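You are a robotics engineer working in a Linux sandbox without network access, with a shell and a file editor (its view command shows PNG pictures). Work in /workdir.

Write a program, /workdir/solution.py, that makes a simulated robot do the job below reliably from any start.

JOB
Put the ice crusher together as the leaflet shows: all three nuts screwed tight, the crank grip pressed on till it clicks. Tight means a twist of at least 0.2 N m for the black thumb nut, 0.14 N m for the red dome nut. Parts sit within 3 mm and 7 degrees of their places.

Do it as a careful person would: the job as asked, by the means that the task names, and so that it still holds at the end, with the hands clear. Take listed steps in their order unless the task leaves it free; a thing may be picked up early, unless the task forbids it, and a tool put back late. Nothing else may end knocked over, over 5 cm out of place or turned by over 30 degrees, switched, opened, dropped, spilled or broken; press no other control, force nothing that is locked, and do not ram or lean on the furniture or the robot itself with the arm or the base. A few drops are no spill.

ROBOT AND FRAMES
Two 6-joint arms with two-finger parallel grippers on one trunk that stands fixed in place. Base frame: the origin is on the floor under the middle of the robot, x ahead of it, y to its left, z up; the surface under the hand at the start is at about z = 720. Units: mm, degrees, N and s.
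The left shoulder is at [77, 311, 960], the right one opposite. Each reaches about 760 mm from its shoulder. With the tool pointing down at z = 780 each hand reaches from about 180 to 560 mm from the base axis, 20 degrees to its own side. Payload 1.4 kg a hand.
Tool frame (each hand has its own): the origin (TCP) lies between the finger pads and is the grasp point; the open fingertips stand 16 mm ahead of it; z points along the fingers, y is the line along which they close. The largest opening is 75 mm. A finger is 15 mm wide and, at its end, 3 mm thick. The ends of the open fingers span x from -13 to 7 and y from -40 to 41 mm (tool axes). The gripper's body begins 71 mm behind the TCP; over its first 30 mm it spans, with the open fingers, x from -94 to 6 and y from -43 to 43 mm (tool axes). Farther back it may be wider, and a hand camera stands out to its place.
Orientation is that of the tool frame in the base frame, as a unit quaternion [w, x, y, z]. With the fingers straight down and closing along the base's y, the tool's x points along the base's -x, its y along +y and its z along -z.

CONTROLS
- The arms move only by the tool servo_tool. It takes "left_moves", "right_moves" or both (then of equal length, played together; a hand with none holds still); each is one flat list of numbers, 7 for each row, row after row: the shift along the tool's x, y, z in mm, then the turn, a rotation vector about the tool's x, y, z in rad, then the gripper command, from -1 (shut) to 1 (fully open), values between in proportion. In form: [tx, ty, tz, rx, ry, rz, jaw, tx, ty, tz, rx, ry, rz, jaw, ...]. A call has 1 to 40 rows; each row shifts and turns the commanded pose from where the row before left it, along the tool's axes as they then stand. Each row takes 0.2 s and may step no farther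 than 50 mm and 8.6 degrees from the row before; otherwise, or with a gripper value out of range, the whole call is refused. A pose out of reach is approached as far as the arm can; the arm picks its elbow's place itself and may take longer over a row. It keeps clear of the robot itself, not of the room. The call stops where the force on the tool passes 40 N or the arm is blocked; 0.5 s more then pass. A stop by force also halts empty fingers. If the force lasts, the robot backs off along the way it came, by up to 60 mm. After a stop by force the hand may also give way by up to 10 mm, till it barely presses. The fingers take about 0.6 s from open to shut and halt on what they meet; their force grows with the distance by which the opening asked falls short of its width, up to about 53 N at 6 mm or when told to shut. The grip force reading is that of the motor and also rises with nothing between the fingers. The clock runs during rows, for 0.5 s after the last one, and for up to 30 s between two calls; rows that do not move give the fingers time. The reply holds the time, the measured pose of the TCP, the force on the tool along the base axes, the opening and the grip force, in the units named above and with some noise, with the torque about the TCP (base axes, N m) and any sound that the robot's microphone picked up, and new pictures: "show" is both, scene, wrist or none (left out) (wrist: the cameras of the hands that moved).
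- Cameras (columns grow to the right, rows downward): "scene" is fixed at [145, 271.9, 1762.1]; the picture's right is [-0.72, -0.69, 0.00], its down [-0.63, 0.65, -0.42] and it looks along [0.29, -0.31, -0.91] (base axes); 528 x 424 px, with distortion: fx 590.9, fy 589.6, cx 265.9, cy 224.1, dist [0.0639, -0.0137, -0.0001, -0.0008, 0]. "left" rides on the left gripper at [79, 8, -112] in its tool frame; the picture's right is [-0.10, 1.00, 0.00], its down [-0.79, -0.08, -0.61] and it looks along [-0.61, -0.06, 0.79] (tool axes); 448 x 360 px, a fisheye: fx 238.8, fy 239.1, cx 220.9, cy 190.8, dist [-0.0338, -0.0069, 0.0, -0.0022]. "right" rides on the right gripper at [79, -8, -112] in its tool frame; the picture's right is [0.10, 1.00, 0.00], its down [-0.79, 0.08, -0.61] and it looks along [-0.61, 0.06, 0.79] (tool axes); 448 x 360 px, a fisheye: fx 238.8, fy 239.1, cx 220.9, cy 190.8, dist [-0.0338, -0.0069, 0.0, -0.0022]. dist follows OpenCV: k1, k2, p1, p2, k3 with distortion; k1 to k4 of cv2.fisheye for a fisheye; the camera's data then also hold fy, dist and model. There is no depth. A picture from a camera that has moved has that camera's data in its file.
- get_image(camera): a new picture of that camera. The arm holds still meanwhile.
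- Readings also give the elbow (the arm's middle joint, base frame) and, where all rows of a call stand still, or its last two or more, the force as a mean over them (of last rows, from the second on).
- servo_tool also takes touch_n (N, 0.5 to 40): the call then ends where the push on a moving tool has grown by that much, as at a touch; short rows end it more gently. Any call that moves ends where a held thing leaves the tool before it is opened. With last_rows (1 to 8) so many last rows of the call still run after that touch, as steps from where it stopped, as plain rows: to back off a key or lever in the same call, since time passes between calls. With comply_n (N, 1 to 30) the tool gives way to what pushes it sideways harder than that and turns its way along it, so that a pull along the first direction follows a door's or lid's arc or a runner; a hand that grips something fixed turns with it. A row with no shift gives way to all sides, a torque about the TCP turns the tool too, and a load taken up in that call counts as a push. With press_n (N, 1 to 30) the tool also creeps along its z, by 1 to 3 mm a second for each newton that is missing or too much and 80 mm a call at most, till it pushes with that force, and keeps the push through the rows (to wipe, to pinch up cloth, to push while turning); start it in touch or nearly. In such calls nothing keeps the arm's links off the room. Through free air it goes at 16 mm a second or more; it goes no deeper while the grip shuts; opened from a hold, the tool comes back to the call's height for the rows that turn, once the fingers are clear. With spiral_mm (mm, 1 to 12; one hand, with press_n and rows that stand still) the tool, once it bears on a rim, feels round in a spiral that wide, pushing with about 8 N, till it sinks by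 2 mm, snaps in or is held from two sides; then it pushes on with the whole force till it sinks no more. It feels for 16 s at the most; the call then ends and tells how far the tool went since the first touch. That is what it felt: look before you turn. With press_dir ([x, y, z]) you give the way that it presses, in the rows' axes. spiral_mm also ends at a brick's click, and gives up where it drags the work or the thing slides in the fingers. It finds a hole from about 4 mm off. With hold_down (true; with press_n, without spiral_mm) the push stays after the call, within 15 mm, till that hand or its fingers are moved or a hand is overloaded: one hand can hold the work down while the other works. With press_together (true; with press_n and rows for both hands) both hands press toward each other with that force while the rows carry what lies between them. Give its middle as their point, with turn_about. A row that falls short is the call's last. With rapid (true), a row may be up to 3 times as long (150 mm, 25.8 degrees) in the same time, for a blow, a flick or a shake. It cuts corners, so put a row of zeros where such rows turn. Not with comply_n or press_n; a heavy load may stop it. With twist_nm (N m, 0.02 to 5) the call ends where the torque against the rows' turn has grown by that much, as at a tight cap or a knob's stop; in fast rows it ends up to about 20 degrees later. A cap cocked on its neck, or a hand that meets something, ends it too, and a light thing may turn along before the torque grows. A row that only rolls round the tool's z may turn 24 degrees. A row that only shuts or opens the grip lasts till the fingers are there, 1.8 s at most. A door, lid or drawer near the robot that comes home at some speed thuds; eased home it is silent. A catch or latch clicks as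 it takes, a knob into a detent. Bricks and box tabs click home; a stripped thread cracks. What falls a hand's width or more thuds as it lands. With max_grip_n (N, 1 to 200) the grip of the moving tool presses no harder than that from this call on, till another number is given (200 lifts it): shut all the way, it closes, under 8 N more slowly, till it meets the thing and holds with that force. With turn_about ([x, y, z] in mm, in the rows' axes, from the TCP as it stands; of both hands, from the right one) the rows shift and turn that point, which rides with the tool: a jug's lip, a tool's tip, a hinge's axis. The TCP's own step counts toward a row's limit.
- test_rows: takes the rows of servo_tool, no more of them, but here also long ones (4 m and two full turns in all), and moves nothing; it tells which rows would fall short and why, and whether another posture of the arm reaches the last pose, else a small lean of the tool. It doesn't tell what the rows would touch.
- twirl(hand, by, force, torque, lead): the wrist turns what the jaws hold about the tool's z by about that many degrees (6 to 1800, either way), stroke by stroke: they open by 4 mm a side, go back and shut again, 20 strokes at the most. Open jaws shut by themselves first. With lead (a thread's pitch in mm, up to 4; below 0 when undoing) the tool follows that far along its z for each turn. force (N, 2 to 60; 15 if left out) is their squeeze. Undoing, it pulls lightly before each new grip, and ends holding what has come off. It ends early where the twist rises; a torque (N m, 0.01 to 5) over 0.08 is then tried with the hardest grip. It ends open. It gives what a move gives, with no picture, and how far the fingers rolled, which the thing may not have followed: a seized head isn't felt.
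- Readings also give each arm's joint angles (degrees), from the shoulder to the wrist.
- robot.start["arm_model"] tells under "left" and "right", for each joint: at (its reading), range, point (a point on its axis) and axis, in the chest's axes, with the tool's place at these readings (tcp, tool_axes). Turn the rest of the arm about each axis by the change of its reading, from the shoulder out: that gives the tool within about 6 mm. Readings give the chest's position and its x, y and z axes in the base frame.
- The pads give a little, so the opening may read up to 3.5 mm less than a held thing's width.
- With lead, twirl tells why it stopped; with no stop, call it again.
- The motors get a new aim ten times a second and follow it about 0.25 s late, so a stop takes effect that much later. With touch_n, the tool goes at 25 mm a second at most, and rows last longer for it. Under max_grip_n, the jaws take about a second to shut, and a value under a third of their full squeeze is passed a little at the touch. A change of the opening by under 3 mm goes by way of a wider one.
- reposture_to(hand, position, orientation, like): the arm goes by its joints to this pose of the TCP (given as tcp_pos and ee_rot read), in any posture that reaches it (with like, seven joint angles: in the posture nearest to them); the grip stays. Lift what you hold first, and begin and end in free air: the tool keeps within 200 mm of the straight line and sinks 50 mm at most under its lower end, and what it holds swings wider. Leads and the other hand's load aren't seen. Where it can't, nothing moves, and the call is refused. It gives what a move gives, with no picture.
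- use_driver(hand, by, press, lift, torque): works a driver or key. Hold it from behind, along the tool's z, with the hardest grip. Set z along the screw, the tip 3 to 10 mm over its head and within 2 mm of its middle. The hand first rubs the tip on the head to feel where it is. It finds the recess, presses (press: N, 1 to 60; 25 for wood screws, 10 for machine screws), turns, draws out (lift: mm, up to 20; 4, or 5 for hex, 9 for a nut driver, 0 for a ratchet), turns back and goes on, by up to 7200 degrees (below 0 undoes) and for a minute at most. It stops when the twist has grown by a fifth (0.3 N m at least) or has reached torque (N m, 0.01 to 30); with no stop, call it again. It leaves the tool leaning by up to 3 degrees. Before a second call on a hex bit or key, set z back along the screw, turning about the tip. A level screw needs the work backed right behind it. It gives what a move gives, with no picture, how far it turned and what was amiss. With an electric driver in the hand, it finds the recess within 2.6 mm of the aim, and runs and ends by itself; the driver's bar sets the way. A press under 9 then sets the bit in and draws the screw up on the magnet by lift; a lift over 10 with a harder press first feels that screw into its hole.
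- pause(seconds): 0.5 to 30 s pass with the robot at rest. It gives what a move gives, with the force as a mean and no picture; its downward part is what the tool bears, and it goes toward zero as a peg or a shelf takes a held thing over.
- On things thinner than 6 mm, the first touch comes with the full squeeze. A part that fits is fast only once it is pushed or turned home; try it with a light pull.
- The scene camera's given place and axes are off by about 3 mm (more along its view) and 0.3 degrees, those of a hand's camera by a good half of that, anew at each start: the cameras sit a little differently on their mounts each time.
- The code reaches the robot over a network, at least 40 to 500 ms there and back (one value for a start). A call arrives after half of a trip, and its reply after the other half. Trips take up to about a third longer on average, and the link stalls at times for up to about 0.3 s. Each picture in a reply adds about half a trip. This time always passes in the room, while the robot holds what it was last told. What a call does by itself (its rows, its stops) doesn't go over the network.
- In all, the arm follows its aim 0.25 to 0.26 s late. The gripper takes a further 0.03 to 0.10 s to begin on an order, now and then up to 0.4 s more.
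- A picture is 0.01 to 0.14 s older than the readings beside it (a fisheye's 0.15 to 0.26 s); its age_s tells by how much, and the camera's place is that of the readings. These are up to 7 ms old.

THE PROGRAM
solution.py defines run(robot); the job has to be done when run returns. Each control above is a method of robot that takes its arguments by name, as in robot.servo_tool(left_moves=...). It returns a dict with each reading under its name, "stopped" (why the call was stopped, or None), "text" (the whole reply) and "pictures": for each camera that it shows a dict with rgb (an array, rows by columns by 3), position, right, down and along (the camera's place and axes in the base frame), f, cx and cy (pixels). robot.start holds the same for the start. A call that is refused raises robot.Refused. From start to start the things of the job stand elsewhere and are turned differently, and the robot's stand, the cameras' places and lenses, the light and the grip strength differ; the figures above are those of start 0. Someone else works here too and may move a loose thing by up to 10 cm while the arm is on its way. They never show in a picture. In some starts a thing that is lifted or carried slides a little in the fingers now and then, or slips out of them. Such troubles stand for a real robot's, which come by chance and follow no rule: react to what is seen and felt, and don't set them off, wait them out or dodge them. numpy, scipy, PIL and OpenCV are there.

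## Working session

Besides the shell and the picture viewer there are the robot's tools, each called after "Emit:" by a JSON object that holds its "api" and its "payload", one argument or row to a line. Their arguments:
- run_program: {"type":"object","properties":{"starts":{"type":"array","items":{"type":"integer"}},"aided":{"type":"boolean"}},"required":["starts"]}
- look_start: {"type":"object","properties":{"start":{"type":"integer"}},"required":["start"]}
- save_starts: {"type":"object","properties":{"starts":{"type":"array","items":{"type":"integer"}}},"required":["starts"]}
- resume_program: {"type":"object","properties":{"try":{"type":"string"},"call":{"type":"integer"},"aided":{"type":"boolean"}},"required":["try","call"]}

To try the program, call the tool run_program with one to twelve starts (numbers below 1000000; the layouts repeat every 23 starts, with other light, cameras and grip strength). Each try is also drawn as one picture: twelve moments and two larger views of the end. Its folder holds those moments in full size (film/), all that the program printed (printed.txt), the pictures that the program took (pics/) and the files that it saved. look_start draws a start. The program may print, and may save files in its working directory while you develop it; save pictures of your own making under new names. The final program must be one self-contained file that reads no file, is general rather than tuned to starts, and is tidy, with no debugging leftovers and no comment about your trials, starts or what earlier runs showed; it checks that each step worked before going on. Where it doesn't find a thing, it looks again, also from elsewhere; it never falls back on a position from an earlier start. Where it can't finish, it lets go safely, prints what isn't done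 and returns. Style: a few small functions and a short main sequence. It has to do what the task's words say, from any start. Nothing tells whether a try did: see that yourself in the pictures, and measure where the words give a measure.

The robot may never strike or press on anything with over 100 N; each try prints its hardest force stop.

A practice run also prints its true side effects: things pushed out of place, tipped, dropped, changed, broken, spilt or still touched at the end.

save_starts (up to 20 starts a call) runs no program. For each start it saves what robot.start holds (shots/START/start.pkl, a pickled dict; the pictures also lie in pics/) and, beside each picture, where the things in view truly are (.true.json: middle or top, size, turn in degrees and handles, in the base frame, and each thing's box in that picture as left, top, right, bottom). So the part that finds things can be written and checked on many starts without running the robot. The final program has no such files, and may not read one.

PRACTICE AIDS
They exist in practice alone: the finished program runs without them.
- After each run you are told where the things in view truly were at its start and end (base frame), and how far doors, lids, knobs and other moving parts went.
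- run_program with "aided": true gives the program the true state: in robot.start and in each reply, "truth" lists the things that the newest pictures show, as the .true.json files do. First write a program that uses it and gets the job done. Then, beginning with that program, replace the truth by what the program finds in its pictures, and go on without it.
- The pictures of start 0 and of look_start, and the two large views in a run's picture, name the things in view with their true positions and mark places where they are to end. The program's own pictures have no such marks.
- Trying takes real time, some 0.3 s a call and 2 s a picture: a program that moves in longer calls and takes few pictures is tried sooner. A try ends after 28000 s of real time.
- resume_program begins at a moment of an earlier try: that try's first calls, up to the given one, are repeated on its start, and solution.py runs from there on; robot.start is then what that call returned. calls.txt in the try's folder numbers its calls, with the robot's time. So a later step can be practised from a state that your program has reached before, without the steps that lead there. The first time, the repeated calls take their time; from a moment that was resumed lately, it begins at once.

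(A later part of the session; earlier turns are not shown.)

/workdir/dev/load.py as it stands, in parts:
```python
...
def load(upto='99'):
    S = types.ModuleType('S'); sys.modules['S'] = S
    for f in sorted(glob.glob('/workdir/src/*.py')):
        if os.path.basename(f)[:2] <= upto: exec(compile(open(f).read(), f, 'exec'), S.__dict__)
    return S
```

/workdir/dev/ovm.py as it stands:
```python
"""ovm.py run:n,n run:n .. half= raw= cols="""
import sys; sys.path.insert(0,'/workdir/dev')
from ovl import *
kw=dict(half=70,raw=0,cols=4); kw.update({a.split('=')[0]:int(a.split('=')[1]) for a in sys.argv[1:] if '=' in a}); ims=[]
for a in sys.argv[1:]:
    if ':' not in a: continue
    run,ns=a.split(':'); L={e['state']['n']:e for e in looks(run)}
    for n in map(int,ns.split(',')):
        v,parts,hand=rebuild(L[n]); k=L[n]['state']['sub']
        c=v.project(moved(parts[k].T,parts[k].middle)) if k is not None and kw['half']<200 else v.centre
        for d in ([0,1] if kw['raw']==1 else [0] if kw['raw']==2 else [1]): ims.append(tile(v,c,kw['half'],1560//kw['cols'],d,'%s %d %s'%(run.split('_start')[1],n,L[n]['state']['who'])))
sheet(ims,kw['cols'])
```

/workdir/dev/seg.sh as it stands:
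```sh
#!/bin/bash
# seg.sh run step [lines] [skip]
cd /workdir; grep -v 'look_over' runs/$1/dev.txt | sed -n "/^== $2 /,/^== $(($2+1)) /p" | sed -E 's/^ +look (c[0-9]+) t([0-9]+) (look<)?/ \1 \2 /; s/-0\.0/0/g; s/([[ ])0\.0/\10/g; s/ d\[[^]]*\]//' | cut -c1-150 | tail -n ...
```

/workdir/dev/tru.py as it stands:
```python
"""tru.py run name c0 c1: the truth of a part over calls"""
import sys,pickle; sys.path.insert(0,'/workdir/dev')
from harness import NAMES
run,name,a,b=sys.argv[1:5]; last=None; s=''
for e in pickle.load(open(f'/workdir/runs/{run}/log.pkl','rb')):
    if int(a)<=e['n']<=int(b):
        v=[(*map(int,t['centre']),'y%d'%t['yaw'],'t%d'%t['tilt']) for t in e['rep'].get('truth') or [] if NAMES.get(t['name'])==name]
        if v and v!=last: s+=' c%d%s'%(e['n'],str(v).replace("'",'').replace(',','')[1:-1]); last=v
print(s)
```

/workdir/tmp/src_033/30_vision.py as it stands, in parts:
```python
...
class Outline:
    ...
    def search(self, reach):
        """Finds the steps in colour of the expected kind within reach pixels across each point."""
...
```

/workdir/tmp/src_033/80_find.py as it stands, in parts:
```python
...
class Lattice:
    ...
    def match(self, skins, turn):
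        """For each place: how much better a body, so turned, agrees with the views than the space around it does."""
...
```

```bash
cd /workdir; bash dev/seg.sh 033_start23 5 60; python3 dev/tru.py 033_start23 hopper 244 335; python3 dev/tru.py 033_start23 stand 244 335
```

```text
== 5 hopper c244 t570 cpu 113
 take hopper c244 t570 right pitch 30 at [470.1 -232.3 729.0] q [ 19.  35. 107.  13. -21.  43.]
 c249 582 glance r hopper sup 0.91 err[3.5 -1.5 0] tilt 0/0 yaw 1
 c252 586 glance r hopper sup 0.89 err[4.4 -1.2 0] tilt 0/0 yaw 1
 c256 592 take r hopper sup 0.77 err[4.5 -0.7 -0.1] tilt 1/1 yaw 2
  width 3.0
 c259 599 approach r hopper sup 0.36 err[-1.6 -0.8 0.7] tilt 1/1 yaw -5 st 0.48[-1.0 0.6]
  q [ 40.  37.  50.  60.  12. -19.]
 c265 609 hover r hopper sup 0.42 err[-0.4 -0.2 1.1] tilt 1/0 yaw -7 st 0.36[-0.1 0.4]
   land c271 [-5.2 2.8 -5.9 3.4] rise 0.1 h inf
   scan c272 [-4.9 1.9 -6.3 3.1] rise -0.2 h -0.8
   scan c273 [-5.9 1.5 -6.5 1.9] rise -0.7 h -1.6
   sunk c274 [-5.9 1.7 -6.6 2.2] rise -1.9 h -2.8
   scan c275 [-4.8 2.1 -6.2 3.3] rise -1.7 h -2.6
   sunk c276 [-5.2 2.4 -6.7 3.7] rise -3.3 h -4.4
   scan c277 [-5.0 2.1 -5.6 2.5] rise -2.9 h -3.8
   sunk c278 [-5.7 2.3 -6.5 2.9] rise -4.1 h -5.4
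   scan c279 [-4.6 1.8 -5.7 2.7] rise -4.0 h -5.1
   sunk c280 [-5.2 1.9 -6.4 2.8] rise -5.1 h -6.5
   -> True (3, 0)
   lower c282 [-4.7 1.5 -5.4 2.1] rise -13.5 h -12.6
   lower c284 [-2.8 1.8 -4.4 3.3] rise -14.0 h -13.0
   lower c286 [-1.3 2.6 -2.4 3.6] rise -14.6 h -13.1
   lower c288 [-0.8 3.1 -1.7 4.0] rise -14.7 h -12.9
   lowered 7.8
  ! open_to c289 right hand out of reach, approached as far as the arm can: row 1 (row 1: the arm can't take that pose from thi
 c291 675 check_seat<release r hopper sup 0.16 err[19.7 -4.8 -2.7] tilt 18/3 yaw -11 st 0.22[0.6 0]
 c294 680 check_seat<release r hopper sup 0.19 err[19.9 -6.2 1.2] tilt 18/1 yaw -10 st 0.22[0.1 0.8]
 c297 688 check_seat<release r hopper sup 0.28 err[19.9 -3.6 -4.0] tilt 18/4 yaw -13 st 0.24[0.9 -0.1]
== 6 nut c297 t688 cpu 119
 c244(467 -231 754 y0 t0) c254(471 -232 755 y5 t1) c255(469 -233 795 y5 t1) c257(484 12 981 y89 t1) c260(482 15 974 y95 t1) c261(482 17 978 y95 t1) c262(480 15 902 y95 t1) c263(481 16 904 y95 t1) c266(481 14 904 y97 t2) c267(481 14 903 y98 t2) c268(480 14 904 y98 t2) c270(479 13 903 y98 t1) c271(478 13 899 y98 t2) c272(478 13 898 y98 t3) c273(479 12 898 y98 t3) c274(479 12 897 y98 t3) c275(479 13 897 y98 t4) c276(478 13 896 y99 t4) c277(479 13 896 y99 t4) c278(479 13 896 y99 t5) c279(479 14 895 y99 t5) c281(476 14 894 y99 t10) c282(475 10 892 y99 t11) c283(477 12 893 y99 t11) c284(476 12 892 y100 t11) c285(477 13 893 y99 t11) c286(476 13 892 y99 t11) c287(477 13 893 y99 t11) c288(477 13 892 y99 t11) c289(478 14 891 y100 t8) c290(462 21 884 y104 t18) c303(464 15 880 y122 t22)
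 c244(482 14 803 y-90 t0)
```

```bash
cd /workdir; python3 - <<'E'
import re,glob,collections,numpy as np
D=collections.defaultdict(list)
for f in sorted(glob.glob('runs/03[0-3]_start*/dev.txt')+glob.glob('runs/02[5-9]_start*/dev.txt')):
    for l in open(f):
        m=re.search(r'look c(\d+) t\d+ (check_seat<\w+) (\w) (\w+) sup ([\d.]+) d\[(.*?)\] err\[(.*?)\] tilt (\d+)/(\d+).*st ([\d.]+)',l)
        if m:
            e=np.array(m[7].split(),float)
            D[m[4]].append((float(m[5]),float(m[10]),e[2],int(m[8]),f.split('/')[1].replace('_start',':')+':'+m[1],np.hypot(*e[:2])))
for k,v in D.items():
    good=sorted(x[0] for x in v if abs(x[2])<3 and x[3]<5 and x[5]<9); bad=[x for x in v if not(abs(x[2])<3 and x[3]<5 and x[5]<9)]
    print(k,len(good),'low',good[:10],'med',np.median(good)); print('    bad',' '.join('%.2f(%s dz%.0f t%d)'%(x[0],x[4],x[2],x[3]) for x in sorted(bad)[::-1][:10]))
E
python3 dev/ovm.py 033_start23:256,259,265,297 half=200 raw=0 cols=4
```

```text
cup 39 low [0.46, 0.54, 0.54, 0.54, 0.56, 0.56, 0.57, 0.57, 0.58, 0.58] med 0.64
    bad 0.47(029:15:422 dz0 t0)
housing 38 low [0.33, 0.36, 0.37, 0.37, 0.37, 0.38, 0.39, 0.39, 0.39, 0.39] med 0.435
    bad 0.44(031:8:126 dz0 t0) 0.37(029:15:460 dz-0 t0)
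bush 46 low [0.0, 0.0, 0.0, 0.09, 0.11, 0.13, 0.14, 0.15, 0.17, 0.17] med 0.19
    bad 0.31(029:15:496 dz-0 t0) 0.23(031:8:162 dz0 t0) 0.00(029:15:493 dz-0 t0)
ring 50 low [0.0, 0.0, 0.0, 0.0, 0.0, 0.0, 0.0, 0.0, 0.0, 0.01] med 0.59
    bad 0.65(029:15:526 dz0 t0) 0.00(029:15:523 dz-0 t0)
rotor 39 low [0.19, 0.21, 0.25, 0.26, 0.27, 0.28, 0.29, 0.3, 0.31, 0.32] med 0.34
    bad 0.32(029:15:564 dz-0 t0)
hopper 37 low [0.6, 0.63, 0.64, 0.64, 0.64, 0.65, 0.65, 0.65, 0.66, 0.66] med 0.71
    bad 0.59(029:15:601 dz1 t0) 0.28(033:23:297 dz-4 t18) 0.19(033:23:294 dz1 t18) 0.16(033:23:291 dz-3 t18)
nut 98 low [0.36, 0.49, 0.53, 0.53, 0.54, 0.56, 0.56, 0.58, 0.59, 0.59] med 0.71
    bad 0.72(029:15:633 dz-1 t0) 0.17(028:26:498 dz-8 t90) 0.16(028:26:482 dz-9 t90) 0.15(028:26:479 dz-9 t90) 0.15(028:26:447 dz-9 t90) 0.15(028:26:431 dz-10 t90) 0.13(028:26:463 dz-8 t90) 0.13(028:26:423 dz-0 t90) 0.13(028:26:450 dz-9 t90) 0.10(028:26:466 dz-7 t90)
lid 51 low [0.33, 0.35, 0.35, 0.36, 0.38, 0.38, 0.39, 0.42, 0.42, 0.43] med 0.52
    bad 0.61(033:23:943 dz-0 t5) 0.55(033:23:940 dz-0 t5) 0.54(033:23:932 dz-0 t5) 0.27(033:23:1120 dz-3 t4) 0.26(033:23:1040 dz-3 t4) 0.22(033:23:1103 dz-5 t4) 0.22(033:23:1164 dz-4 t4) 0.18(033:23:862 dz-6 t4) 0.18(033:23:983 dz-7 t4) 0.17(033:23:1106 dz-7 t4)
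crank 5 low [0.25, 0.42, 0.42, 0.55, 0.6] med 0.42
    bad 0.71(028:31:979 dz-1 t5) 0.59(031:17:356 dz0 t5) 0.57(031:5:477 dz1 t6) 0.56(033:3:739 dz1 t6) 0.55(031:4:606 dz0 t5) 0.54(033:7:645 dz1 t6) 0.50(031:8:404 dz0 t6) 0.48(031:0:446 dz0 t8) 0.44(031:5:474 dz-0 t6) 0.44(031:5:471 dz1 t6)
dome 45 low [0.26, 0.31, 0.32, 0.34, 0.39, 0.42, 0.42, 0.45, 0.45, 0.45] med 0.54
    bad 0.34(030:12:449 dz4 t0)
grip 20 low [0.49, 0.51, 0.55, 0.57, 0.58, 0.58, 0.59, 0.61, 0.62, 0.65] med 0.655
    bad 
```

View /workdir/tmp/m.png

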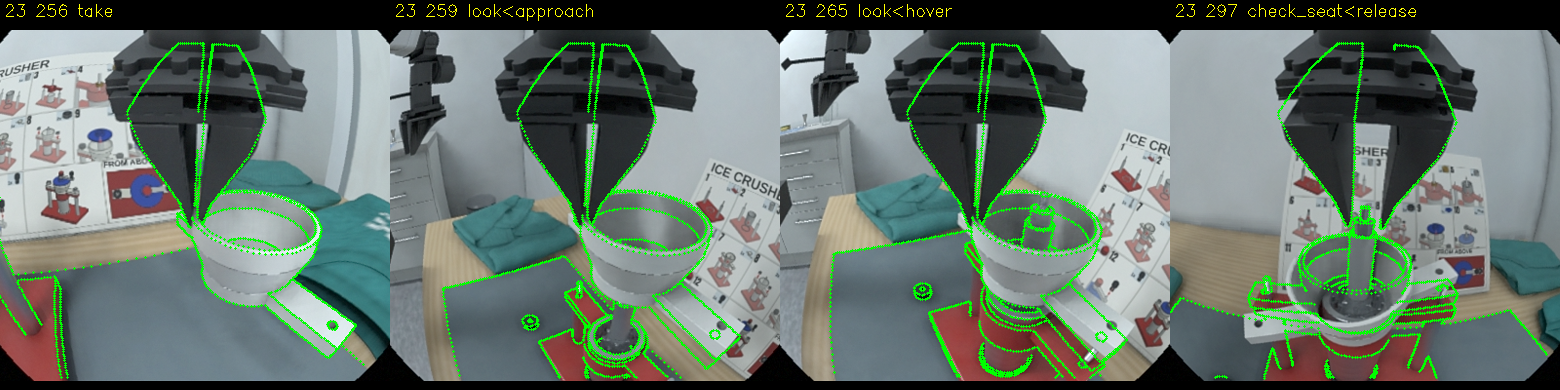

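```bash
cd /workdir; python3 - <<'E'
import re,glob,collections,numpy as np
D=collections.defaultdict(list)
for f in sorted(glob.glob('runs/03[0-3]_start*/dev.txt')):
    name=None
    for l in open(f):
        m=re.match(r'== \d+ (\w+)',l)
        if m: name=m[1]
        m=re.match(r'   lowered (\S+)',l)
        if m: D[name].append((float(m[1]),f.split('/')[1].replace('_start',':')))
for k,v in D.items():
    v=sorted(v); print(k,len(v),'min',[x[0] for x in v[:3]],'med',v[len(v)//2][0],'max',v[-5:])
E
cat dev/t_track.py; cat dev/ovl.py
```

```text
crank 29 min [-1.1, -0.8, -0.7] med 1.2 max [(2.1, '033:21'), (2.2, '031:0'), (2.2, '031:14'), (2.2, '031:17'), (2.3, '033:21')]
dome 19 min [5.2, 6.4, 6.5] med 7.1 max [(7.6, '031:8'), (7.8, '031:1'), (7.8, '033:10'), (8.0, '033:2'), (8.2, '031:22')]
grip 27 min [-12.6, -8.8, -7.3] med -0.2 max [(1.1, '033:6'), (1.4, '031:15'), (1.9, '031:8'), (2.3, '030:12'), (2.3, '031:22')]
cup 22 min [-0.2, 0.1, 0.2] med 1.2 max [(1.5, '031:1'), (1.5, '031:4'), (1.6, '033:6'), (1.7, '033:19'), (1.9, '031:8')]
housing 22 min [-0.8, -0.4, -0.4] med 0.3 max [(1.3, '033:2'), (1.3, '033:6'), (1.5, '031:8'), (1.6, '031:4'), (2.5, '033:10')]
bush 22 min [46.6, 48.1, 48.4] med 51.2 max [(52.8, '031:3'), (53.7, '031:15'), (53.7, '031:5'), (53.9, '033:3'), (54.2, '033:13')]
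ring 22 min [4.5, 6.2, 6.4] med 8.8 max [(11.0, '031:22'), (11.0, '033:20'), (11.4, '033:2'), (12.2, '033:6'), (12.8, '031:17')]
rotor 22 min [0.2, 0.3, 0.4] med 1.2 max [(1.6, '033:23'), (1.8, '031:17'), (1.9, '031:1'), (2.3, '031:16'), (2.3, '033:6')]
hopper 22 min [0.3, 0.8, 1.0] med 1.7 max [(1.9, '031:5'), (2.0, '031:16'), (2.5, '031:14'), (2.5, '033:2'), (7.8, '033:23')]
nut 42 min [5.2, 5.6, 5.6] med 6.9 max [(7.5, '031:4'), (7.5, '031:8'), (7.6, '033:6'), (8.2, '033:13'), (8.5, '033:7')]
lid 26 min [-0.3, 0.1, 0.4] med 1.5 max [(13.3, '033:23'), (13.3, '033:23'), (13.4, '033:23'), (13.4, '033:23'), (18.7, '033:3')]
"""replays the in-hand looks against the grasp-time belief"""
import sys,pickle,glob; sys.path.insert(0,'/workdir/dev')
from ovl import *
def q_of(rep,side):
    j,m=rep[side+'_joint angles'],-1 if side=='left' else 1
    return np.array([m*j[0],j[1],j[3],j[4],m*(90-j[5]),m*j[6]])
def cases(run):
    P={e['n']:e for e in pictures(run)}; L=pickle.load(open(f'runs/{run}/log.pkl','rb')); last=prior=rep=None; k=0
    for e in L:
        if e['call']!='get_image':
            rep=e['rep']
            if last and e['kw'].get('max_grip_n')==200 and rep[last['side']+'_width']<last['width']-5 and prior is None:
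                H=last['hand']@inv(forward(lq))@forward(q_of(rep,last['side'])); G=inv(last['parts'][last['sub']][1])@H
                z=G[2,:3].copy(); z[1]=0; prior=inv(G); k=0
                if abs(G[2,1])<.5:
                    R=from_twist(np.r_[0,0,0,np.cross(G[2,:3],unit(z))/DEG]); prior=R@prior; name=last['parts'][last['sub']][0]
                    prior[1,3]=np.sign(prior[1,3])*KINDS[name].aside
            continue
        s=e.get('state')
        if not s or s['sub'] is None: continue
        name,T,held=s['parts'][s['sub']]
        if not held: last,lq,prior=s,q_of(rep,s['side']),None; continue
        k+=1
        if prior is not None and k<=3 and name!='crank': yield P[e['n']],prior
def hyps(e,prior,slide=(4,.6,4,1,7,1)):
    v,parts,hand=rebuild(e); s=e['state']; part=parts[s['sub']]; firm=firmness(1.5,1.5,1.5,.6,.6,3); finds=[]
    for info in (firm, adjoint(prior).T @ firmness(*slide) @ adjoint(prior)):
        part.put(prior, hand, info); sweep([v], part, [part])
        gained = fit([v], [part], [part], (4, 2) if info is firm else (6, 4, 2)); sup=support([v],part)
        step = np.linalg.solve(gained + 10 * info, (gained + info) @ to_twist(inv(prior) @ part.local))
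        T=hand.T@prior@from_twist(step); c=moved(T,MID[part.name]*UP)
        t=min([t for t in e['rep'].get('truth') or [] if NAMES.get(t['name'])==part.name],key=lambda t:np.linalg.norm(t['centre']-c),default=None)
        if not t: return
        finds.append((sup,c[2]-t['centre'][2],tilt_of(T)-t['tilt'],to_twist(prior@from_twist(step)@inv(prior))))
    return part.name,finds
if __name__=='__main__':
  N=0
  for run in sys.argv[1:]:
    for e,prior in cases(run):
        r=hyps(e,prior); N+=1
        if r and (r[1][1][0]>r[1][0][0]+.07 or abs(r[1][0][1])>3 or abs(r[1][0][2])>3):
            print(run[2:3]+run[9:],e['n'],r[0],*['| %.2f dz %.0f dt %.0f'%f[:3] for f in r[1]],r[1][1][3].round().astype(int))
  print(N)
"""ovl.py run n1,n2,.. [half=70] [raw=1] [cols=3]: the recorded state drawn over the pictures, zoomed on the subject"""
import sys,pickle; sys.path.insert(0,'/workdir/dev')
from harness import *
def pictures(run):
    L=[e for e in pickle.load(open(f'/workdir/runs/{run}/log.pkl','rb')) if e['call']=='get_image']
    fs=sorted((f for f in glob.glob(f'/workdir/runs/{run}/pics/*.png') if not os.path.basename(f).startswith('000')),key=lambda f:int(os.path.basename(f).split('_')[0]))
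    for e,f in zip(L,fs[len(fs)-len(L):]): e['file']=f
    return L
def picture(e):
    p=next(iter(e['rep']['pictures'].values())); return p if 'rgb' in p else dict(p,rgb=cv2.imread(e['file'])[...,::-1].copy())
def looks(run): return [e for e in pictures(run) if 'state' in e]
def rebuild(e):
    s=e['state']; pic=picture(e); hand=Body('hand',local=s['hand']); cam=Body('camera',local=inv(s['hand'])@s['cam'],parent=hand)
    parts=[Body(n,SHAPES[n],T) for n,T,h in s['parts']]; fing=[Body('finger',finger(k),shift(y=k*s['width']/2),hand,gap=30) for k in SIDES]
    return View(pic,cam,[Body('board',SHAPES['board'],s['board'],gap=50)]+parts+fing),parts,hand
def tile(v,centre,half,size,draw=True,text=''):
    z=size/(2*half); M=np.array([[z,0,-(centre[0]-half)*z],[0,z,-(centre[1]-half)*z]])
    im=cv2.warpAffine(np.clip(255*(v.rgb/230)**.75,0,255).astype(np.uint8)[...,::-1],M,(size,size),flags=cv2.INTER_CUBIC)
    if draw:
        o=Outline(v,[b for b in v.bodies if b.solids],2.5)
        for p in o.pixels@M[:,:2].T+M[:,2]: cv2.circle(im,tuple(int(x) for x in p.round()),1,(0,255,0),-1)
    im=im[::-1,::-1].copy() if v.fisheye else im
    cv2.putText(im,text,(4,16),0,.55,(0,255,255),1); return im
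def sheet(ims,cols):
    while len(ims)%cols: ims.append(ims[0]*0)
    cv2.imwrite('/workdir/tmp/m.png',np.vstack([np.hstack(ims[j:j+cols]) for j in range(0,len(ims),cols)]))
if __name__=='__main__':
    kw=dict(half=70,raw=0,cols=3); kw.update({a.split('=')[0]:int(a.split('=')[1]) for a in sys.argv[3:]})
    L={e['state']['n']:e for e in looks(sys.argv[1])}; ims=[]
    for n in map(int,sys.argv[2].split(',')):
        v,parts,hand=rebuild(L[n]); k=L[n]['state']['sub']
        c=v.project(moved(parts[k].T,parts[k].middle)) if k is not None and kw['half']<200 else v.centre
        for d in ([0,1] if kw['raw']==1 else [0] if kw['raw']==2 else [1]): ims.append(tile(v,c,kw['half'],1500//kw['cols'],d,'%d %s'%(n,L[n]['state']['who'])))
    sheet(ims,kw['cols'])
```

```bash
cd /workdir; bash dev/seg.sh 033_start20 9 120 | cut -c1-120
```

```text
== 9 crank c728 t1527 cpu 140
 c731 1534 read_hexagon<g r lid sup 0.59 err[2.6 1.8 -0.3] tilt 0/0 st 0.60[1.3 1.9]
 c734 1540 read_hexagon<g r lid sup 0.64 err[1.8 2.4 -0.6] tilt 0/0 st 0.60[1.0 2.5]
  hexagon c734 t1540 err -2
 take crank c734 t1540 right pitch 15 at [366.7 -122.7 729.0] q [ 29.  35. 116.  20.  -9.  49.]
 c737 1547 glance r crank sup 0.86 err[-1.2 1.8 0] tilt 0/0 yaw 1
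 c739 1550 glance r crank sup 0.83 err[-1.3 2.1 0] tilt 0/0 yaw 1
 c743 1556 take r crank sup 0.49 err[-2.5 5.6 1.0] tilt 0/0 yaw 7
  width 22.6
Setback: the crank has slipped out.
 c751 1574 glance l stand sup 0.49 err[0.1 2.3 -0.5] tilt 0/0
 search crank c751 t1574
 detect crank True c762 t1596 [413.6 -120.7 729.0] tilt 0 best 0.33
 c765 1607 read_hexagon<g r lid sup 0.59 err[2.5 2.6 -0.3] tilt 0/0 st 0.58[1.2 2.6]
 c768 1611 read_hexagon<g r lid sup 0.60 err[3.1 2.8 -0.4] tilt 0/0 st 0.59[1.5 2.7]
  hexagon c768 t1611 err 4
 take crank c768 t1611 right pitch 15 at [413.6 -120.7 729.0] q [ 25.  41. 105.  20.   3.  -4.]
 c771 1617 glance r crank sup 0.22 err[-1.6 1.6 1.0] tilt 90/0 yaw -1
 c774 1621 glance r crank sup 0.18 err[-0.7 2.5 1.0] tilt 90/0 yaw 3
 c781 1630 take r crank sup 0.20 err[-0.7 3.1 0.2] tilt 91/0 yaw 5
  width 23.2
 c784 1636 approach r crank sup 0.15 err[1.5 3.4 0.8] tilt 91/0 yaw 5 st 0.50[1.0 3.2]
  q [ -0.  25.  72.  69.   6. -14.]
   swing to -123 T z975 tilt 89 ph -1 rot 113
 c788 1642 hover r crank sup 0.16 err[1.0 2.9 0.6] tilt 89/4 yaw 5 st 0.55[0.6 3.1]
   land c789 [0.1 0.8] rise -1.0 h inf T z953 tilt 90 ph -1 rot 113
   scan c790 [0.6 1.1] rise -1.0 h 0 T z952 tilt 90 ph -1 rot 113
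   scan c791 [3.1 1.5] rise -1.1 h -0.2 T z952 tilt 90 ph -1 rot 113
   scan c792 [5.2 2.7] rise -1.1 h -0.1 T z952 tilt 90 ph -1 rot 113
   -> False (0, 0)
 c797 1660 hover r crank sup 0.16 err[1.4 3.5 0.8] tilt 89/5 yaw 6 st 0.54[0.8 3.5]
   land c801 [-2.7 -0.3] rise -0.8 h -0.1 T z953 tilt 91 ph -2 rot 113
   scan c802 [-2.2 0.2] rise -0.8 h 0 T z953 tilt 91 ph -2 rot 113
   scan c803 [-0.4 -1.0] rise -0.8 h -0.1 T z953 tilt 91 ph -2 rot 113
   scan c804 [4.1 1.6] rise -0.8 h -0.1 T z952 tilt 91 ph -2 rot 113
   -> False (2.5, 0)
 c808 1683 hover r crank sup 0.15 err[1.2 3.3 0.4] tilt 90/4 yaw 5 st 0.55[0.8 3.5]
   land c810 [-0.3 1.8] rise -0.9 h -0.2 T z952 tilt 91 ph -2 rot 113
   scan c811 [0.2 2.1] rise -0.9 h -0.1 T z952 tilt 91 ph -2 rot 113
   scan c812 [1.0 1.5] rise -0.8 h -0.1 T z952 tilt 91 ph -2 rot 113
   scan c813 [4.1 2.3] rise -1.1 h -0.3 T z952 tilt 91 ph -2 rot 113
   -> False (0, 1.5)
 c820 1705 hover r crank sup 0.16 err[0.5 2.1 0.3] tilt 91/4 yaw 5 st 0.55[0.6 3.0]
   land c824 [0.3 -1.0] rise -1.2 h -0.3 T z952 tilt 90 ph -2 rot 113
   scan c825 [0.8 -0.4] rise -1.2 h -0.3 T z952 tilt 90 ph -2 rot 113
   scan c826 [3.6 -0.5] rise -1.1 h -0.2 T z952 tilt 90 ph -2 rot 113
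   -> False (0, -1.5)
 c833 1729 hover r crank sup 0.15 err[0.7 2.5 0.8] tilt 91/4 yaw 6 st 0.55[0.6 3.0]
   land c839 [4.0 0.9] rise -1.2 h -0.3 T z952 tilt 90 ph -2 rot 113
   -> False (-3, 0)
 c843 1749 hover r crank sup 0.15 err[0.3 2.7 1.2] tilt 90/4 yaw 5 st 0.55[0.6 3.0]
   land c846 [-3.5 3.2] rise -2.5 h -1.6 T z951 tilt 92 ph -2 rot 113
   sunk c847 [-3.5 2.7] rise -5.1 h -4.1 T z949 tilt 92 ph -2 rot 113
   -> True (2.5, 2.5)
 c853 1764 hover r crank sup 0.14 err[0.8 3.2 0.8] tilt 91/4 yaw 5 st 0.51[0.8 3.2]
   land c859 [-5.3 0.6] rise 4.5 h inf T z948 tilt 91 ph -2 rot 113
   scan c860 [-4.6 1.7] rise 4.6 h inf T z948 tilt 91 ph -2 rot 113
   scan c861 [-4.4 1.1] rise 4.5 h inf T z948 tilt 91 ph -2 rot 113
   scan c862 [0.4 4.8] rise 0.9 h inf T z944 tilt 92 ph -1 rot 113
   scan c863 [0.5 4.4] rise -0.9 h inf T z942 tilt 91 ph -1 rot 113
   scan c864 [1.5 5.6] rise -0.8 h inf T z942 tilt 91 ph -2 rot 113
   scan c865 [1.4 5.0] rise -1.0 h inf T z942 tilt 91 ph -1 rot 113
   scan c866 [2.1 6.0] rise -0.8 h inf T z942 tilt 92 ph -2 rot 113
   -> False (6.5, 0, 2.1, 3)
   swing to -123 T z945 tilt 91 ph -2 rot 113
 c874 1810 hover r crank sup 0.14 err[0.1 2.4 0.6] tilt 91/4 yaw 5 st 0.53[0.7 2.9]
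   land c879 [-5.6 1.8] rise 4.1 h inf T z948 tilt 91 ph -2 rot 113
   scan c880 [-0.8 4.8] rise 1.8 h inf T z945 tilt 91 ph -2 rot 113
   scan c881 [-0.9 3.7] rise -0.8 h inf T z943 tilt 91 ph -2 rot 113
   scan c882 [1.8 5.9] rise -0.9 h inf T z942 tilt 91 ph -1 rot 113
   scan c883 [1.1 4.9] rise -1.6 h inf T z942 tilt 91 ph -1 rot 113
   scan c884 [1.8 6.2] rise -1.3 h inf T z942 tilt 92 ph -2 rot 113
   scan c885 [1.7 5.6] rise -1.5 h inf T z942 tilt 91 ph -2 rot 113
   scan c886 [2.2 6.4] rise -1.3 h inf T z942 tilt 91 ph -2 rot 113
   -> False (6.5, 1.5, 2.1, 3)
   swing to -118 T z947 tilt 91 ph 4 rot 113
 c894 1854 hover r crank sup 0.13 err[-0.3 2.7 0.7] tilt 91/4 yaw 6 st 0.53[-0.2 3.1]
   land c900 [-6.3 0.1] rise 4.0 h inf T z949 tilt 91 ph 4 rot 113
   scan c901 [-6.1 0.4] rise 4.2 h inf T z949 tilt 91 ph 4 rot 113
   scan c902 [-6.1 0] rise 4.1 h inf T z949 tilt 90 ph 4 rot 113
   scan c903 [0.7 5.4] rise -1.5 h inf T z942 tilt 91 ph 4 rot 113
   scan c904 [-1.0 3.7] rise -2.0 h inf T z942 tilt 91 ph 4 rot 113
   scan c905 [-0.2 4.6] rise -1.8 h inf T z942 tilt 91 ph 4 rot 113
   scan c906 [4.0 7.4] rise -1.7 h inf T z942 tilt 91 ph 4 rot 113
   scan c907 [4.6 8.1] rise -1.6 h inf T z942 tilt 91 ph 4 rot 113
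   -> False (6.5, -1.5, 2.1, 3)
   swing to -129 T z943 tilt 91 ph -7 rot 113
 c915 1898 hover r crank sup 0.13 err[-0.1 2.2 1.3] tilt 91/4 yaw 6 st 0.54[-0.1 3.7]
   land c921 [-4.6 1.5] rise 4.0 h inf T z948 tilt 91 ph -8 rot 113
   scan c922 [-4.3 2.1] rise 4.3 h inf T z948 tilt 91 ph -8 rot 113
   scan c923 [-4.1 1.7] rise 4.3 h inf T z949 tilt 91 ph -8 rot 113
   scan c924 [-3.8 2.3] rise 4.2 h inf T z948 tilt 91 ph -8 rot 113
   scan c925 [-3.5 2.3] rise 4.1 h inf T z948 tilt 91 ph -8 rot 113
   scan c926 [3.3 6.4] rise -0.1 h inf T z943 tilt 91 ph -7 rot 113
   scan c927 [3.4 6.5] rise -1.0 h inf T z942 tilt 91 ph -8 rot 113
   scan c928 [4.0 7.0] rise -1.3 h inf T z941 tilt 91 ph -8 rot 113
   -> False (6.5, 0, 2.1, 3)
   swing to -124 T z946 tilt 92 ph -2 rot 113
 c936 1941 hover r crank sup 0.13 err[-0.3 3.0 0] tilt 91/4 yaw 6 st 0.53[-0.1 3.7]
   land c942 [-8.0 -0.9] rise 3.5 h inf T z948 tilt 91 ph -3 rot 113
   scan c943 [-7.7 -0.6] rise 3.6 h 0.2 T z948 tilt 91 ph -3 rot 113
   scan c944 [-7.6 -0.6] rise 3.5 h 0.1 T z948 tilt 91 ph -3 rot 113
   scan c945 [-7.5 -0.6] rise 3.7 h 0.2 T z948 tilt 91 ph -3 rot 113
   scan c946 [-7.4 -0.7] rise 3.6 h 0.1 T z948 tilt 91 ph -3 rot 113
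   scan c947 [-6.8 0.7] rise 3.4 h 0 T z948 tilt 91 ph -3 rot 113
   scan c948 [-6.8 0] rise 3.5 h 0 T z948 tilt 91 ph -3 rot 113
   scan c949 [-6.2 1.0] rise 3.4 h 0 T z948 tilt 91 ph -3 rot 113
   -> False (6.5, -1.5, 2.1, 3)
   swing to -113 T z949 tilt 91 ph 8 rot 113
 c957 1984 hover r crank sup 0.13 err[0.6 2.5 0.5] tilt 91/4 yaw 6 st 0.51[0.1 4.0]
   land c963 [-5.8 0.8] rise 4.0 h inf T z948 tilt 91 ph 8 rot 113
   scan c964 [-4.9 1.3] rise 4.2 h inf T z948 tilt 92 ph 8 rot 113
   scan c965 [-4.8 1.1] rise 4.1 h inf T z948 tilt 91 ph 8 rot 113
   scan c966 [1.9 6.9] rise 1.2 h inf T z944 tilt 92 ph 9 rot 113
   scan c967 [-0.5 4.9] rise 0 h inf T z943 tilt 92 ph 8 rot 113
   scan c968 [3.6 8.0] rise -1.2 h inf T z942 tilt 92 ph 9 rot 113
   scan c969 [1.8 6.8] rise -1.4 h inf T z942 tilt 92 ph 9 rot 113
   scan c970 [5.1 9.6] rise -1.2 h inf T z941 tilt 92 ph 9 rot 113
   -> False (6.5, 0, 2.1, 3)
   swing to -134 T z945 tilt 91 ph -13 rot 113
```

```bash
cd /workdir; grep -hE 'Setback.*(slipped|did not come|come off|missed)' -H runs/02[5-9]_start*/dev.txt runs/03*_start*/dev.txt | sed -E 's/runs\///; s/\/dev.txt:Setback: the//' | uniq -c | tr '\n' ';' | tr -s ' '; echo; python3 dev/tru.py 033_start20 crank 735 790;  python3 dev/tru.py 033_start20 crank 1000 1500 | cut -c1-1500; python3 dev/tru.py 033_start20 nut 231 275 | cut -c1-1200; python3 - <<'E'
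import pickle
L=pickle.load(open('/workdir/runs/033_start20/log.pkl','rb'))
for e in L:
    if 740<=e['n']<=746 or 236<=e['n']<=252:
        r=e['rep']; s='right' if 'right_moves' in e['kw'] or e['kw'].get('hand')=='right' else 'left'
        print(e['n'],e['call'],r.get('time_s'),r.get(s+'_tcp_pos'),r.get(s+'_width'),r.get(s+'_grip_force'),r.get('stopped'),len(e['kw'].get(s+'_moves',[]))//7)
E
```

```text
 1 028_start24 fingers missed the bush.; 1 029_start10 rotor has slipped out.; 3 029_start13 fingers missed the crank.; 4 029_start14 fingers missed the nut.; 1 031_start0 fingers missed the crank.; 1 031_start3 dome has slipped out.; 1 031_start4 rotor did not come up.; 1 031_start5 crank has slipped out.; 1 033_start20 nut has slipped.; 1 033_start20 fingers missed the lid.; 1 033_start20 crank has slipped out.; 2 033_start20 crank has slipped.; 2 033_start23 fingers missed the nut.;
 c735(397 -120 740 y10 t0) c741(399 -122 740 y4 t0) c742(400 -122 783 y4 t0) c744(404 -147 739 y66 t90) c779(405 -149 739 y64 t91) c780(403 -150 781 y64 t91) c782(437 -315 978 y40 t91) c785(439 -320 975 y52 t89) c786(439 -320 957 y52 t89) c789(439 -320 953 y52 t90) c790(439 -320 952 y52 t90)
 c1000(334 -201 746 y38 t92) c1001(329 -203 747 y38 t92) c1002(330 -202 740 y38 t92) c1003(330 -202 739 y38 t90) c1037(330 -201 739 y40 t93) c1038(330 -201 781 y40 t93) c1040(429 -319 969 y43 t91) c1044(429 -319 972 y43 t91) c1046(326 -201 768 y43 t93) c1049(325 -201 746 y42 t93) c1050(323 -203 745 y42 t92) c1051(323 -203 740 y42 t93) c1052(323 -202 739 y42 t90) c1087(323 -201 739 y44 t90) c1088(326 -201 784 y44 t90) c1090(431 -318 971 y42 t89) c1093(422 -292 968 y-8 t90) c1094(426 -292 958 y-8 t91) c1095(423 -292 957 y-8 t91) c1096(422 -292 956 y-8 t90) c1098(422 -291 956 y-8 t91) c1099(422 -291 951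 y-8 t91) c1100(423 -292 951 y-8 t90) c1101(424 -294 951 y-9 t90) c1102(427 -294 950 y-8 t90) c1103(427 -294 951 y-8 t90) c1104(423 -293 956 y-8 t91) c1105(423 -293 954 y-8 t91) c1108(421 -290 953 y-7 t92) c1110(420 -290 945 y-7 t91) c1111(419 -290 941 y-7 t91) c1114(419 -290 942 y-7 t91) c1123(419 -290 941 y-7 t91) c1124(419 -290 940 y-7 t91) c1125(419 -290 940 y-7 t90) c1126(420 -290 940 y-7 t90) c1131(420 -290 947 y-7 t90) c1132(422 -290 947 y-7 t92) c1133(424 -291 948 y-7 t92) c1136(415 -289 945 y-7 t92) c1137(415 -290 945 y-7 t92) c1138(415 -290 941 y-7 t92) c1139(416 -290 941 y-7 t91) c1141(420 -290 941 y-7 t91) c1147(436 -328 940 y58 t88) c1148(434 -330 941 y58 t88) c1149(436 -328 941 y58 t88) c1150(436 -328 942 y58 t88) c1155(437 -328 966 y58 t88) c1157(319 -205 767 y42 t92) c1160(322 -202 745 y42 t91) c1161(327 -200 740 y42 t91) c1162(327 -200 739 y42 t90) c1196(328 -200 
 c231(644 -231 736 y32 t0) (527 -391 728 y98 t0) c244(646 -228 737 y30 t2) (527 -391 728 y98 t0) c245(643 -229 772 y30 t2) (527 -391 728 y98 t0) c247(510 -239 902 y91 t3) (527 -391 728 y98 t0) c250(512 -239 893 y90 t3) (527 -391 728 y98 t0) c251(512 -239 892 y90 t3) (527 -391 728 y98 t0) c257(509 -239 965 y90 t3) (527 -391 728 y98 t0) c259(328 -204 768 y89 t3) (527 -391 728 y98 t0) c262(324 -204 742 y89 t3) (527 -391 728 y98 t0) c263(327 -203 744 y89 t2) (527 -391 728 y98 t0) c264(326 -204 737 y89 t3) (527 -391 728 y98 t0) c265(326 -204 736 y89 t0) (527 -391 728 y98 t0)
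236 servo_tool 462.6 [247.5, 470.4, 1001.2] 75.0 0.1 None 0
237 servo_tool 463.8 [247.5, 470.4, 1001.2] 75.0 0.1 None 0
238 servo_tool 465.0 [247.5, 470.4, 1001.2] 75.0 0.0 None 0
239 get_image None None None None None 0
240 servo_tool 467.2 [247.5, 470.4, 1001.2] 75.0 0.0 None 0
241 servo_tool 468.4 [247.5, 470.4, 1001.2] 75.0 0.1 None 0
242 servo_tool 469.6 [247.5, 470.4, 1001.2] 75.0 0.0 None 0
243 servo_tool 470.8 [247.5, 470.4, 1001.2] 75.0 0.1 None 0
244 servo_tool 471.8 [247.5, 470.4, 1001.2] 75.0 0.0 None 0
245 servo_tool 473.6 [247.5, 470.4, 1001.2] 75.0 0.0 None 0
246 get_image None None None None None 0
247 servo_tool 480.7 [247.5, 470.4, 1001.2] 75.0 0.1 None 0
248 reposture_to 481.5 [510.0, -242.0, 913.7] 23.5 53.6 None 0
249 get_image None None None None None 0
250 servo_tool 483.7 [247.5, 470.4, 1001.2] 75.0 0.0 None 0
251 servo_tool 484.9 [247.5, 470.4, 1001.2] 75.0 0.0 None 0
252 servo_tool 486.1 [247.5, 470.4, 1001.2] 75.0 0.0 None 0
740 servo_tool 1553.1 [251.0, 463.7, 1003.4] 75.0 0.0 None 0
741 servo_tool 1554.3 [251.0, 463.7, 1003.4] 75.0 0.1 None 0
742 servo_tool 1556.2 [251.0, 463.7, 1003.4] 75.0 0.3 None 0
743 get_image None None None None None 0
744 servo_tool 1560.2 [251.0, 463.6, 1003.5] 75.0 0.0 stopped in row 9 (right hand): the held thing left the tool; the commanded pose is now the measured one 0
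745 reposture_to 1561.1 [250.9, 463.7, 1003.5] 75.0 0.0 None 0
746 reposture_to 1561.9 [454.7, -213.1, 949.5] 0.1 41.8 None 0
```

```bash
cd /workdir; grep -h -B3 'fell short' runs/033_start{3,7,21}/dev.txt | cut -c1-170; python3 - <<'E'
import pickle,re
for run,ns in (('033_start3',range(220,240)),('033_start7',range(42,46)),('033_start21',list(range(131,136))+list(range(196,200)))):
  L=pickle.load(open(f'/workdir/runs/{run}/log.pkl','rb'))
  for e in L:
    if e['n'] in ns and 'out of reach' in e['rep'].get('text',''):
        r=e['rep']; s='right' if 'right_moves' in e['kw'] else 'left'
        print(run,e['n'],len(e['kw'][s+'_moves'])//7,r[s+'_tcp_pos'],r[s+'_joint angles'],[l for l in r['text'].split('\n') if 'reach' in l][0][:420])
E
```

```text
  look c230 t481 take r nut sup 0.55 d[-0.8 0.4 1.1 0.0 -0.0 -0.0] err[-1.2 2.7 0.6] tilt 2/0
  width 23.8
  ! follow c231 right hand out of reach, approached as far as the arm can: row 8 (row 8: the arm would meet the robot's body; 
Setback: the right arm fell short.
--
== 0 cup c42 t103 cpu 46
 take cup c42 t103 right pitch 30 at [581.9 -180.7 729.0] q [12. 49. 79. 20.  1. -1.]
  ! follow c43 right hand out of reach, approached as far as the arm can: row 1 (row 1: the arm would meet the robot's body; 
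Setback: the right arm fell short.
--
== 3 ring c131 t318 cpu 73
 take ring c131 t318 right pitch 52 at [249.1 316.9 726.5] q [ 70.  71.  52.  13.  23. -27.]
  ! follow c134 right hand out of reach, approached as far as the arm can: row 37 (row 37: the arm would meet the other arm; s
Setback: the right arm fell short.
--
== 4 rotor c196 t465 cpu 87
 take rotor c196 t465 right pitch 42 at [306.2 127.6 729.0] q [ 61.  37. 110. -10.  -1.   1.]
  ! follow c197 left hand out of reach, approached as far as the arm can: row 14 (row 14: joint 4 at its end (1 is at the shou
Setback: the left arm fell short.Traceback (most recent call last):
  File "<stdin>", line 7, in <module>
KeyError: 'left_moves'
```

```bash
cd /workdir; bash dev/seg.sh 033_start19 0 70 | grep -E 'drag|haul|take|glance . stand' | cut -c1-150; python3 dev/tru.py 033_start19 stand 100 250 | cut -c1-900
```

```text
 take rotor c44 t103 left pitch 30 at [454.5 122.7 729.0] q [-24.  29. 113.   8.  -3.   3.]
 c55 128 take l rotor sup 0.48 err[-2.0 -0.8 0.4] tilt 0/0
 take nut c63 t139 right pitch 30 at [503.2 -39.6 729.0] q [30. 54. 83. 16. -1.  3.]
 c75 162 take r nut sup 0.50 err[-3.0 -0.3 0.1] tilt 1/0
 take crank c83 t172 left pitch 30 at [490.3 11.0 729.0] q [-37.  55.  79.  21.  20. -42.]
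 c94 193 take l crank sup 0.65 err[-4.3 -0.9 0.1] tilt 0/0 yaw 0
 drag c102 t204 [640.2 1.4] 6 to [504.2 61.5] 70
 c106 227 glance l stand sup 0.57 err[-3.1 -0.1 1.5] tilt 1/0
 c109 230 glance l stand sup 0.58 err[-3.2 -0.1 1.5] tilt 1/0
  hauled c122 left [-17.4 -7.5 -0.7] of 55 [(13, 1), (10, 1), (11, 1), (13, 1), (16, 1), (21, 1), (22, 1), (29, 1), (3, 1)]
 c125 251 glance l stand sup 0.56 err[-3.4 0 0.4] tilt 1/0
 drag c125 t251 [603.9 8.2] -174 to [504.2 61.5] 70
 c128 263 glance l stand sup 0.55 err[-3.4 -0.2 0.5] tilt 1/0
 c130 264 glance l stand sup 0.57 err[-3.3 0 0.5] tilt 1/0
  hauled c140 left [-46.3 -10.0 0.2] of 51 [(5, 1), (7, 1), (11, 1), (14, 1), (16, 1), (17, 1), (20, 1), (25, 0), (1, 0)]
 c143 282 glance l stand sup 0.55 err[-3.4 -0.4 0.3] tilt 1/0
 drag c143 t282 [604.0 7.8] -174 to [504.2 61.5] 70
 c146 293 glance l stand sup 0.56 err[-3.6 -0.5 0.5] tilt 1/0
 c149 296 glance l stand sup 0.56 err[-3.4 -0.1 0.5] tilt 1/0
  hauled c161 left [-45.6 -9.3 -0.2] of 51 [(2, 1), (2, 1), (11, 1), (12, 1), (12, 1), (20, 1), (19, 1), (25, 0), (2, 0)]
 c164 316 glance l stand sup 0.56 err[-2.6 -0.7 0.3] tilt 1/0
 drag c164 t316 [603.8 7.5] -174 to [504.2 61.5] 70
 c167 329 glance l stand sup 0.56 err[-2.9 -0.8 0.5] tilt 1/0
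 c169 331 glance l stand sup 0.58 err[-2.8 -0.7 0.5] tilt 1/0
  hauled c179 left [-46.7 -10.4 -0.9] of 50 [(6, 1), (11, 1), (12, 1), (10, 1), (18, 1), (18, 1), (21, 0), (24, 0), (3, 0)]
 c182 348 glance l stand sup 0.56 err[-2.8 0.3 0.3] tilt 1/0
 drag c182 t348 [603.7 7.5] -174 to [504.2 61.5] 70
 c185 357 glance l stand sup 0.56 err[-2.8 0.4 0.5] tilt 1/0
 c187 359 glance l stand sup 0.56 err[-2.7 0.5 0.5] tilt 1/0
  hauled c199 left [8.6 -3.9 -0.3] of 50 [(6, 1), (12, 1), (12, 1), (17, 1), (18, 1), (21, 1), (22, 0), (16, 0), (2, 0)]
 c202 379 glance l stand sup 0.55 err[-2.5 -1.9 -0.5] tilt 0/0
 drag c202 t379 [547.5 9.1] -167 to [504.2 61.5] 70
 c206 394 glance l stand sup 0.59 err[-1.6 -0.9 -0.5] tilt 0/0
 c208 396 glance l stand sup 0.58 err[-1.4 -0.7 -0.5] tilt 0/0
  hauled c215 left [-3.4 -9.4 0] of 55 [(3, 0), (3, 0), (4, 0), (13, 0), (15, 0), (15, 0), (12, 0), (1, 0)]
 c218 409 glance l stand sup 0.57 err[-1.0 -0.3 -0.5] tilt 0/0
 drag c218 t409 [525.9 36.7] 33 to [504.2 61.5] 70
 c221 419 glance l stand sup 0.57 err[-2.0 -0.9 -0.5] tilt 0/0
 c224 422 glance l stand sup 0.58 err[-2.2 -1.0 -0.5] tilt 0/0
  hauled c231 left [-0.8 -3.7 -0.6] of 54 [(6, 0), (2, 0), (4, 0), (10, 0), (13, 0), (12, 0), (12, 0), (2, 0)]
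 c234 435 glance l stand sup 0.60 err[-0.3 -0.6 -0.5] tilt 0/0
 drag c234 t435 [507.6 57.4] 52 to [504.2 61.5] 70
 c237 447 glance l stand sup 0.60 err[-0.3 -0.8 -0.5] tilt 0/0
 c240 450 glance l stand sup 0.60 err[-0.2 -0.7 -0.5] tilt 0/0
  hauled c250 left [-2.6 -3.6 -0.5] of 29 [(3, 0), (5, 0), (4, 0), (4, 0), (9, 0), (13, 0), (12, 0), (12, 0), (4, 0)]
 c253 467 glance l stand sup 0.59 err[-0.3 -0.8 -0.5] tilt 0/0
 take cup c253 t467 left pitch 42 at [658.2 171.5 729.2] q [-12.  58.  70.   9.  -2.  -0.]
 c263 494 take l cup sup 0.42 err[0.4 -0.9 1.1] tilt 1/0
 c100(644 1 801 y-174 t1) c114(643 1 801 y-174 t1) c115(641 3 801 y-173 t1) c116(629 5 802 y-174 t1) c117(617 7 802 y-175 t1) c118(609 8 802 y-175 t1) c119(608 8 802 y-175 t1) c139(607 8 802 y-175 t0) c141(608 8 802 y-175 t1) c159(607 8 802 y-175 t1) c160(607 8 802 y-175 t0) c161(606 8 803 y-175 t0) c162(607 8 802 y-175 t1) c176(607 7 802 y-175 t1) c177(606 7 802 y-175 t0) c180(607 7 802 y-175 t1) c196(606 7 802 y-175 t1) c197(606 7 802 y-175 t0) c198(550 10 803 y-167 t0) c199(550 11 803 y-167 t0) c211(549 13 803 y-165 t0) c212(543 20 803 y-160 t0) c213(534 31 803 y-153 t0) c214(527 37 803 y-148 t0) c227(527 39 803 y-146 t0) c228(522 43 803 y-142 t0) c229(513 52 803 y-134 t0) c230(508 58 803 y-128 t0) c247(506 61 803 y-126 t0) c248(501 67 803 y-121 t0) c249(498 70 803 y-118 t0)
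```

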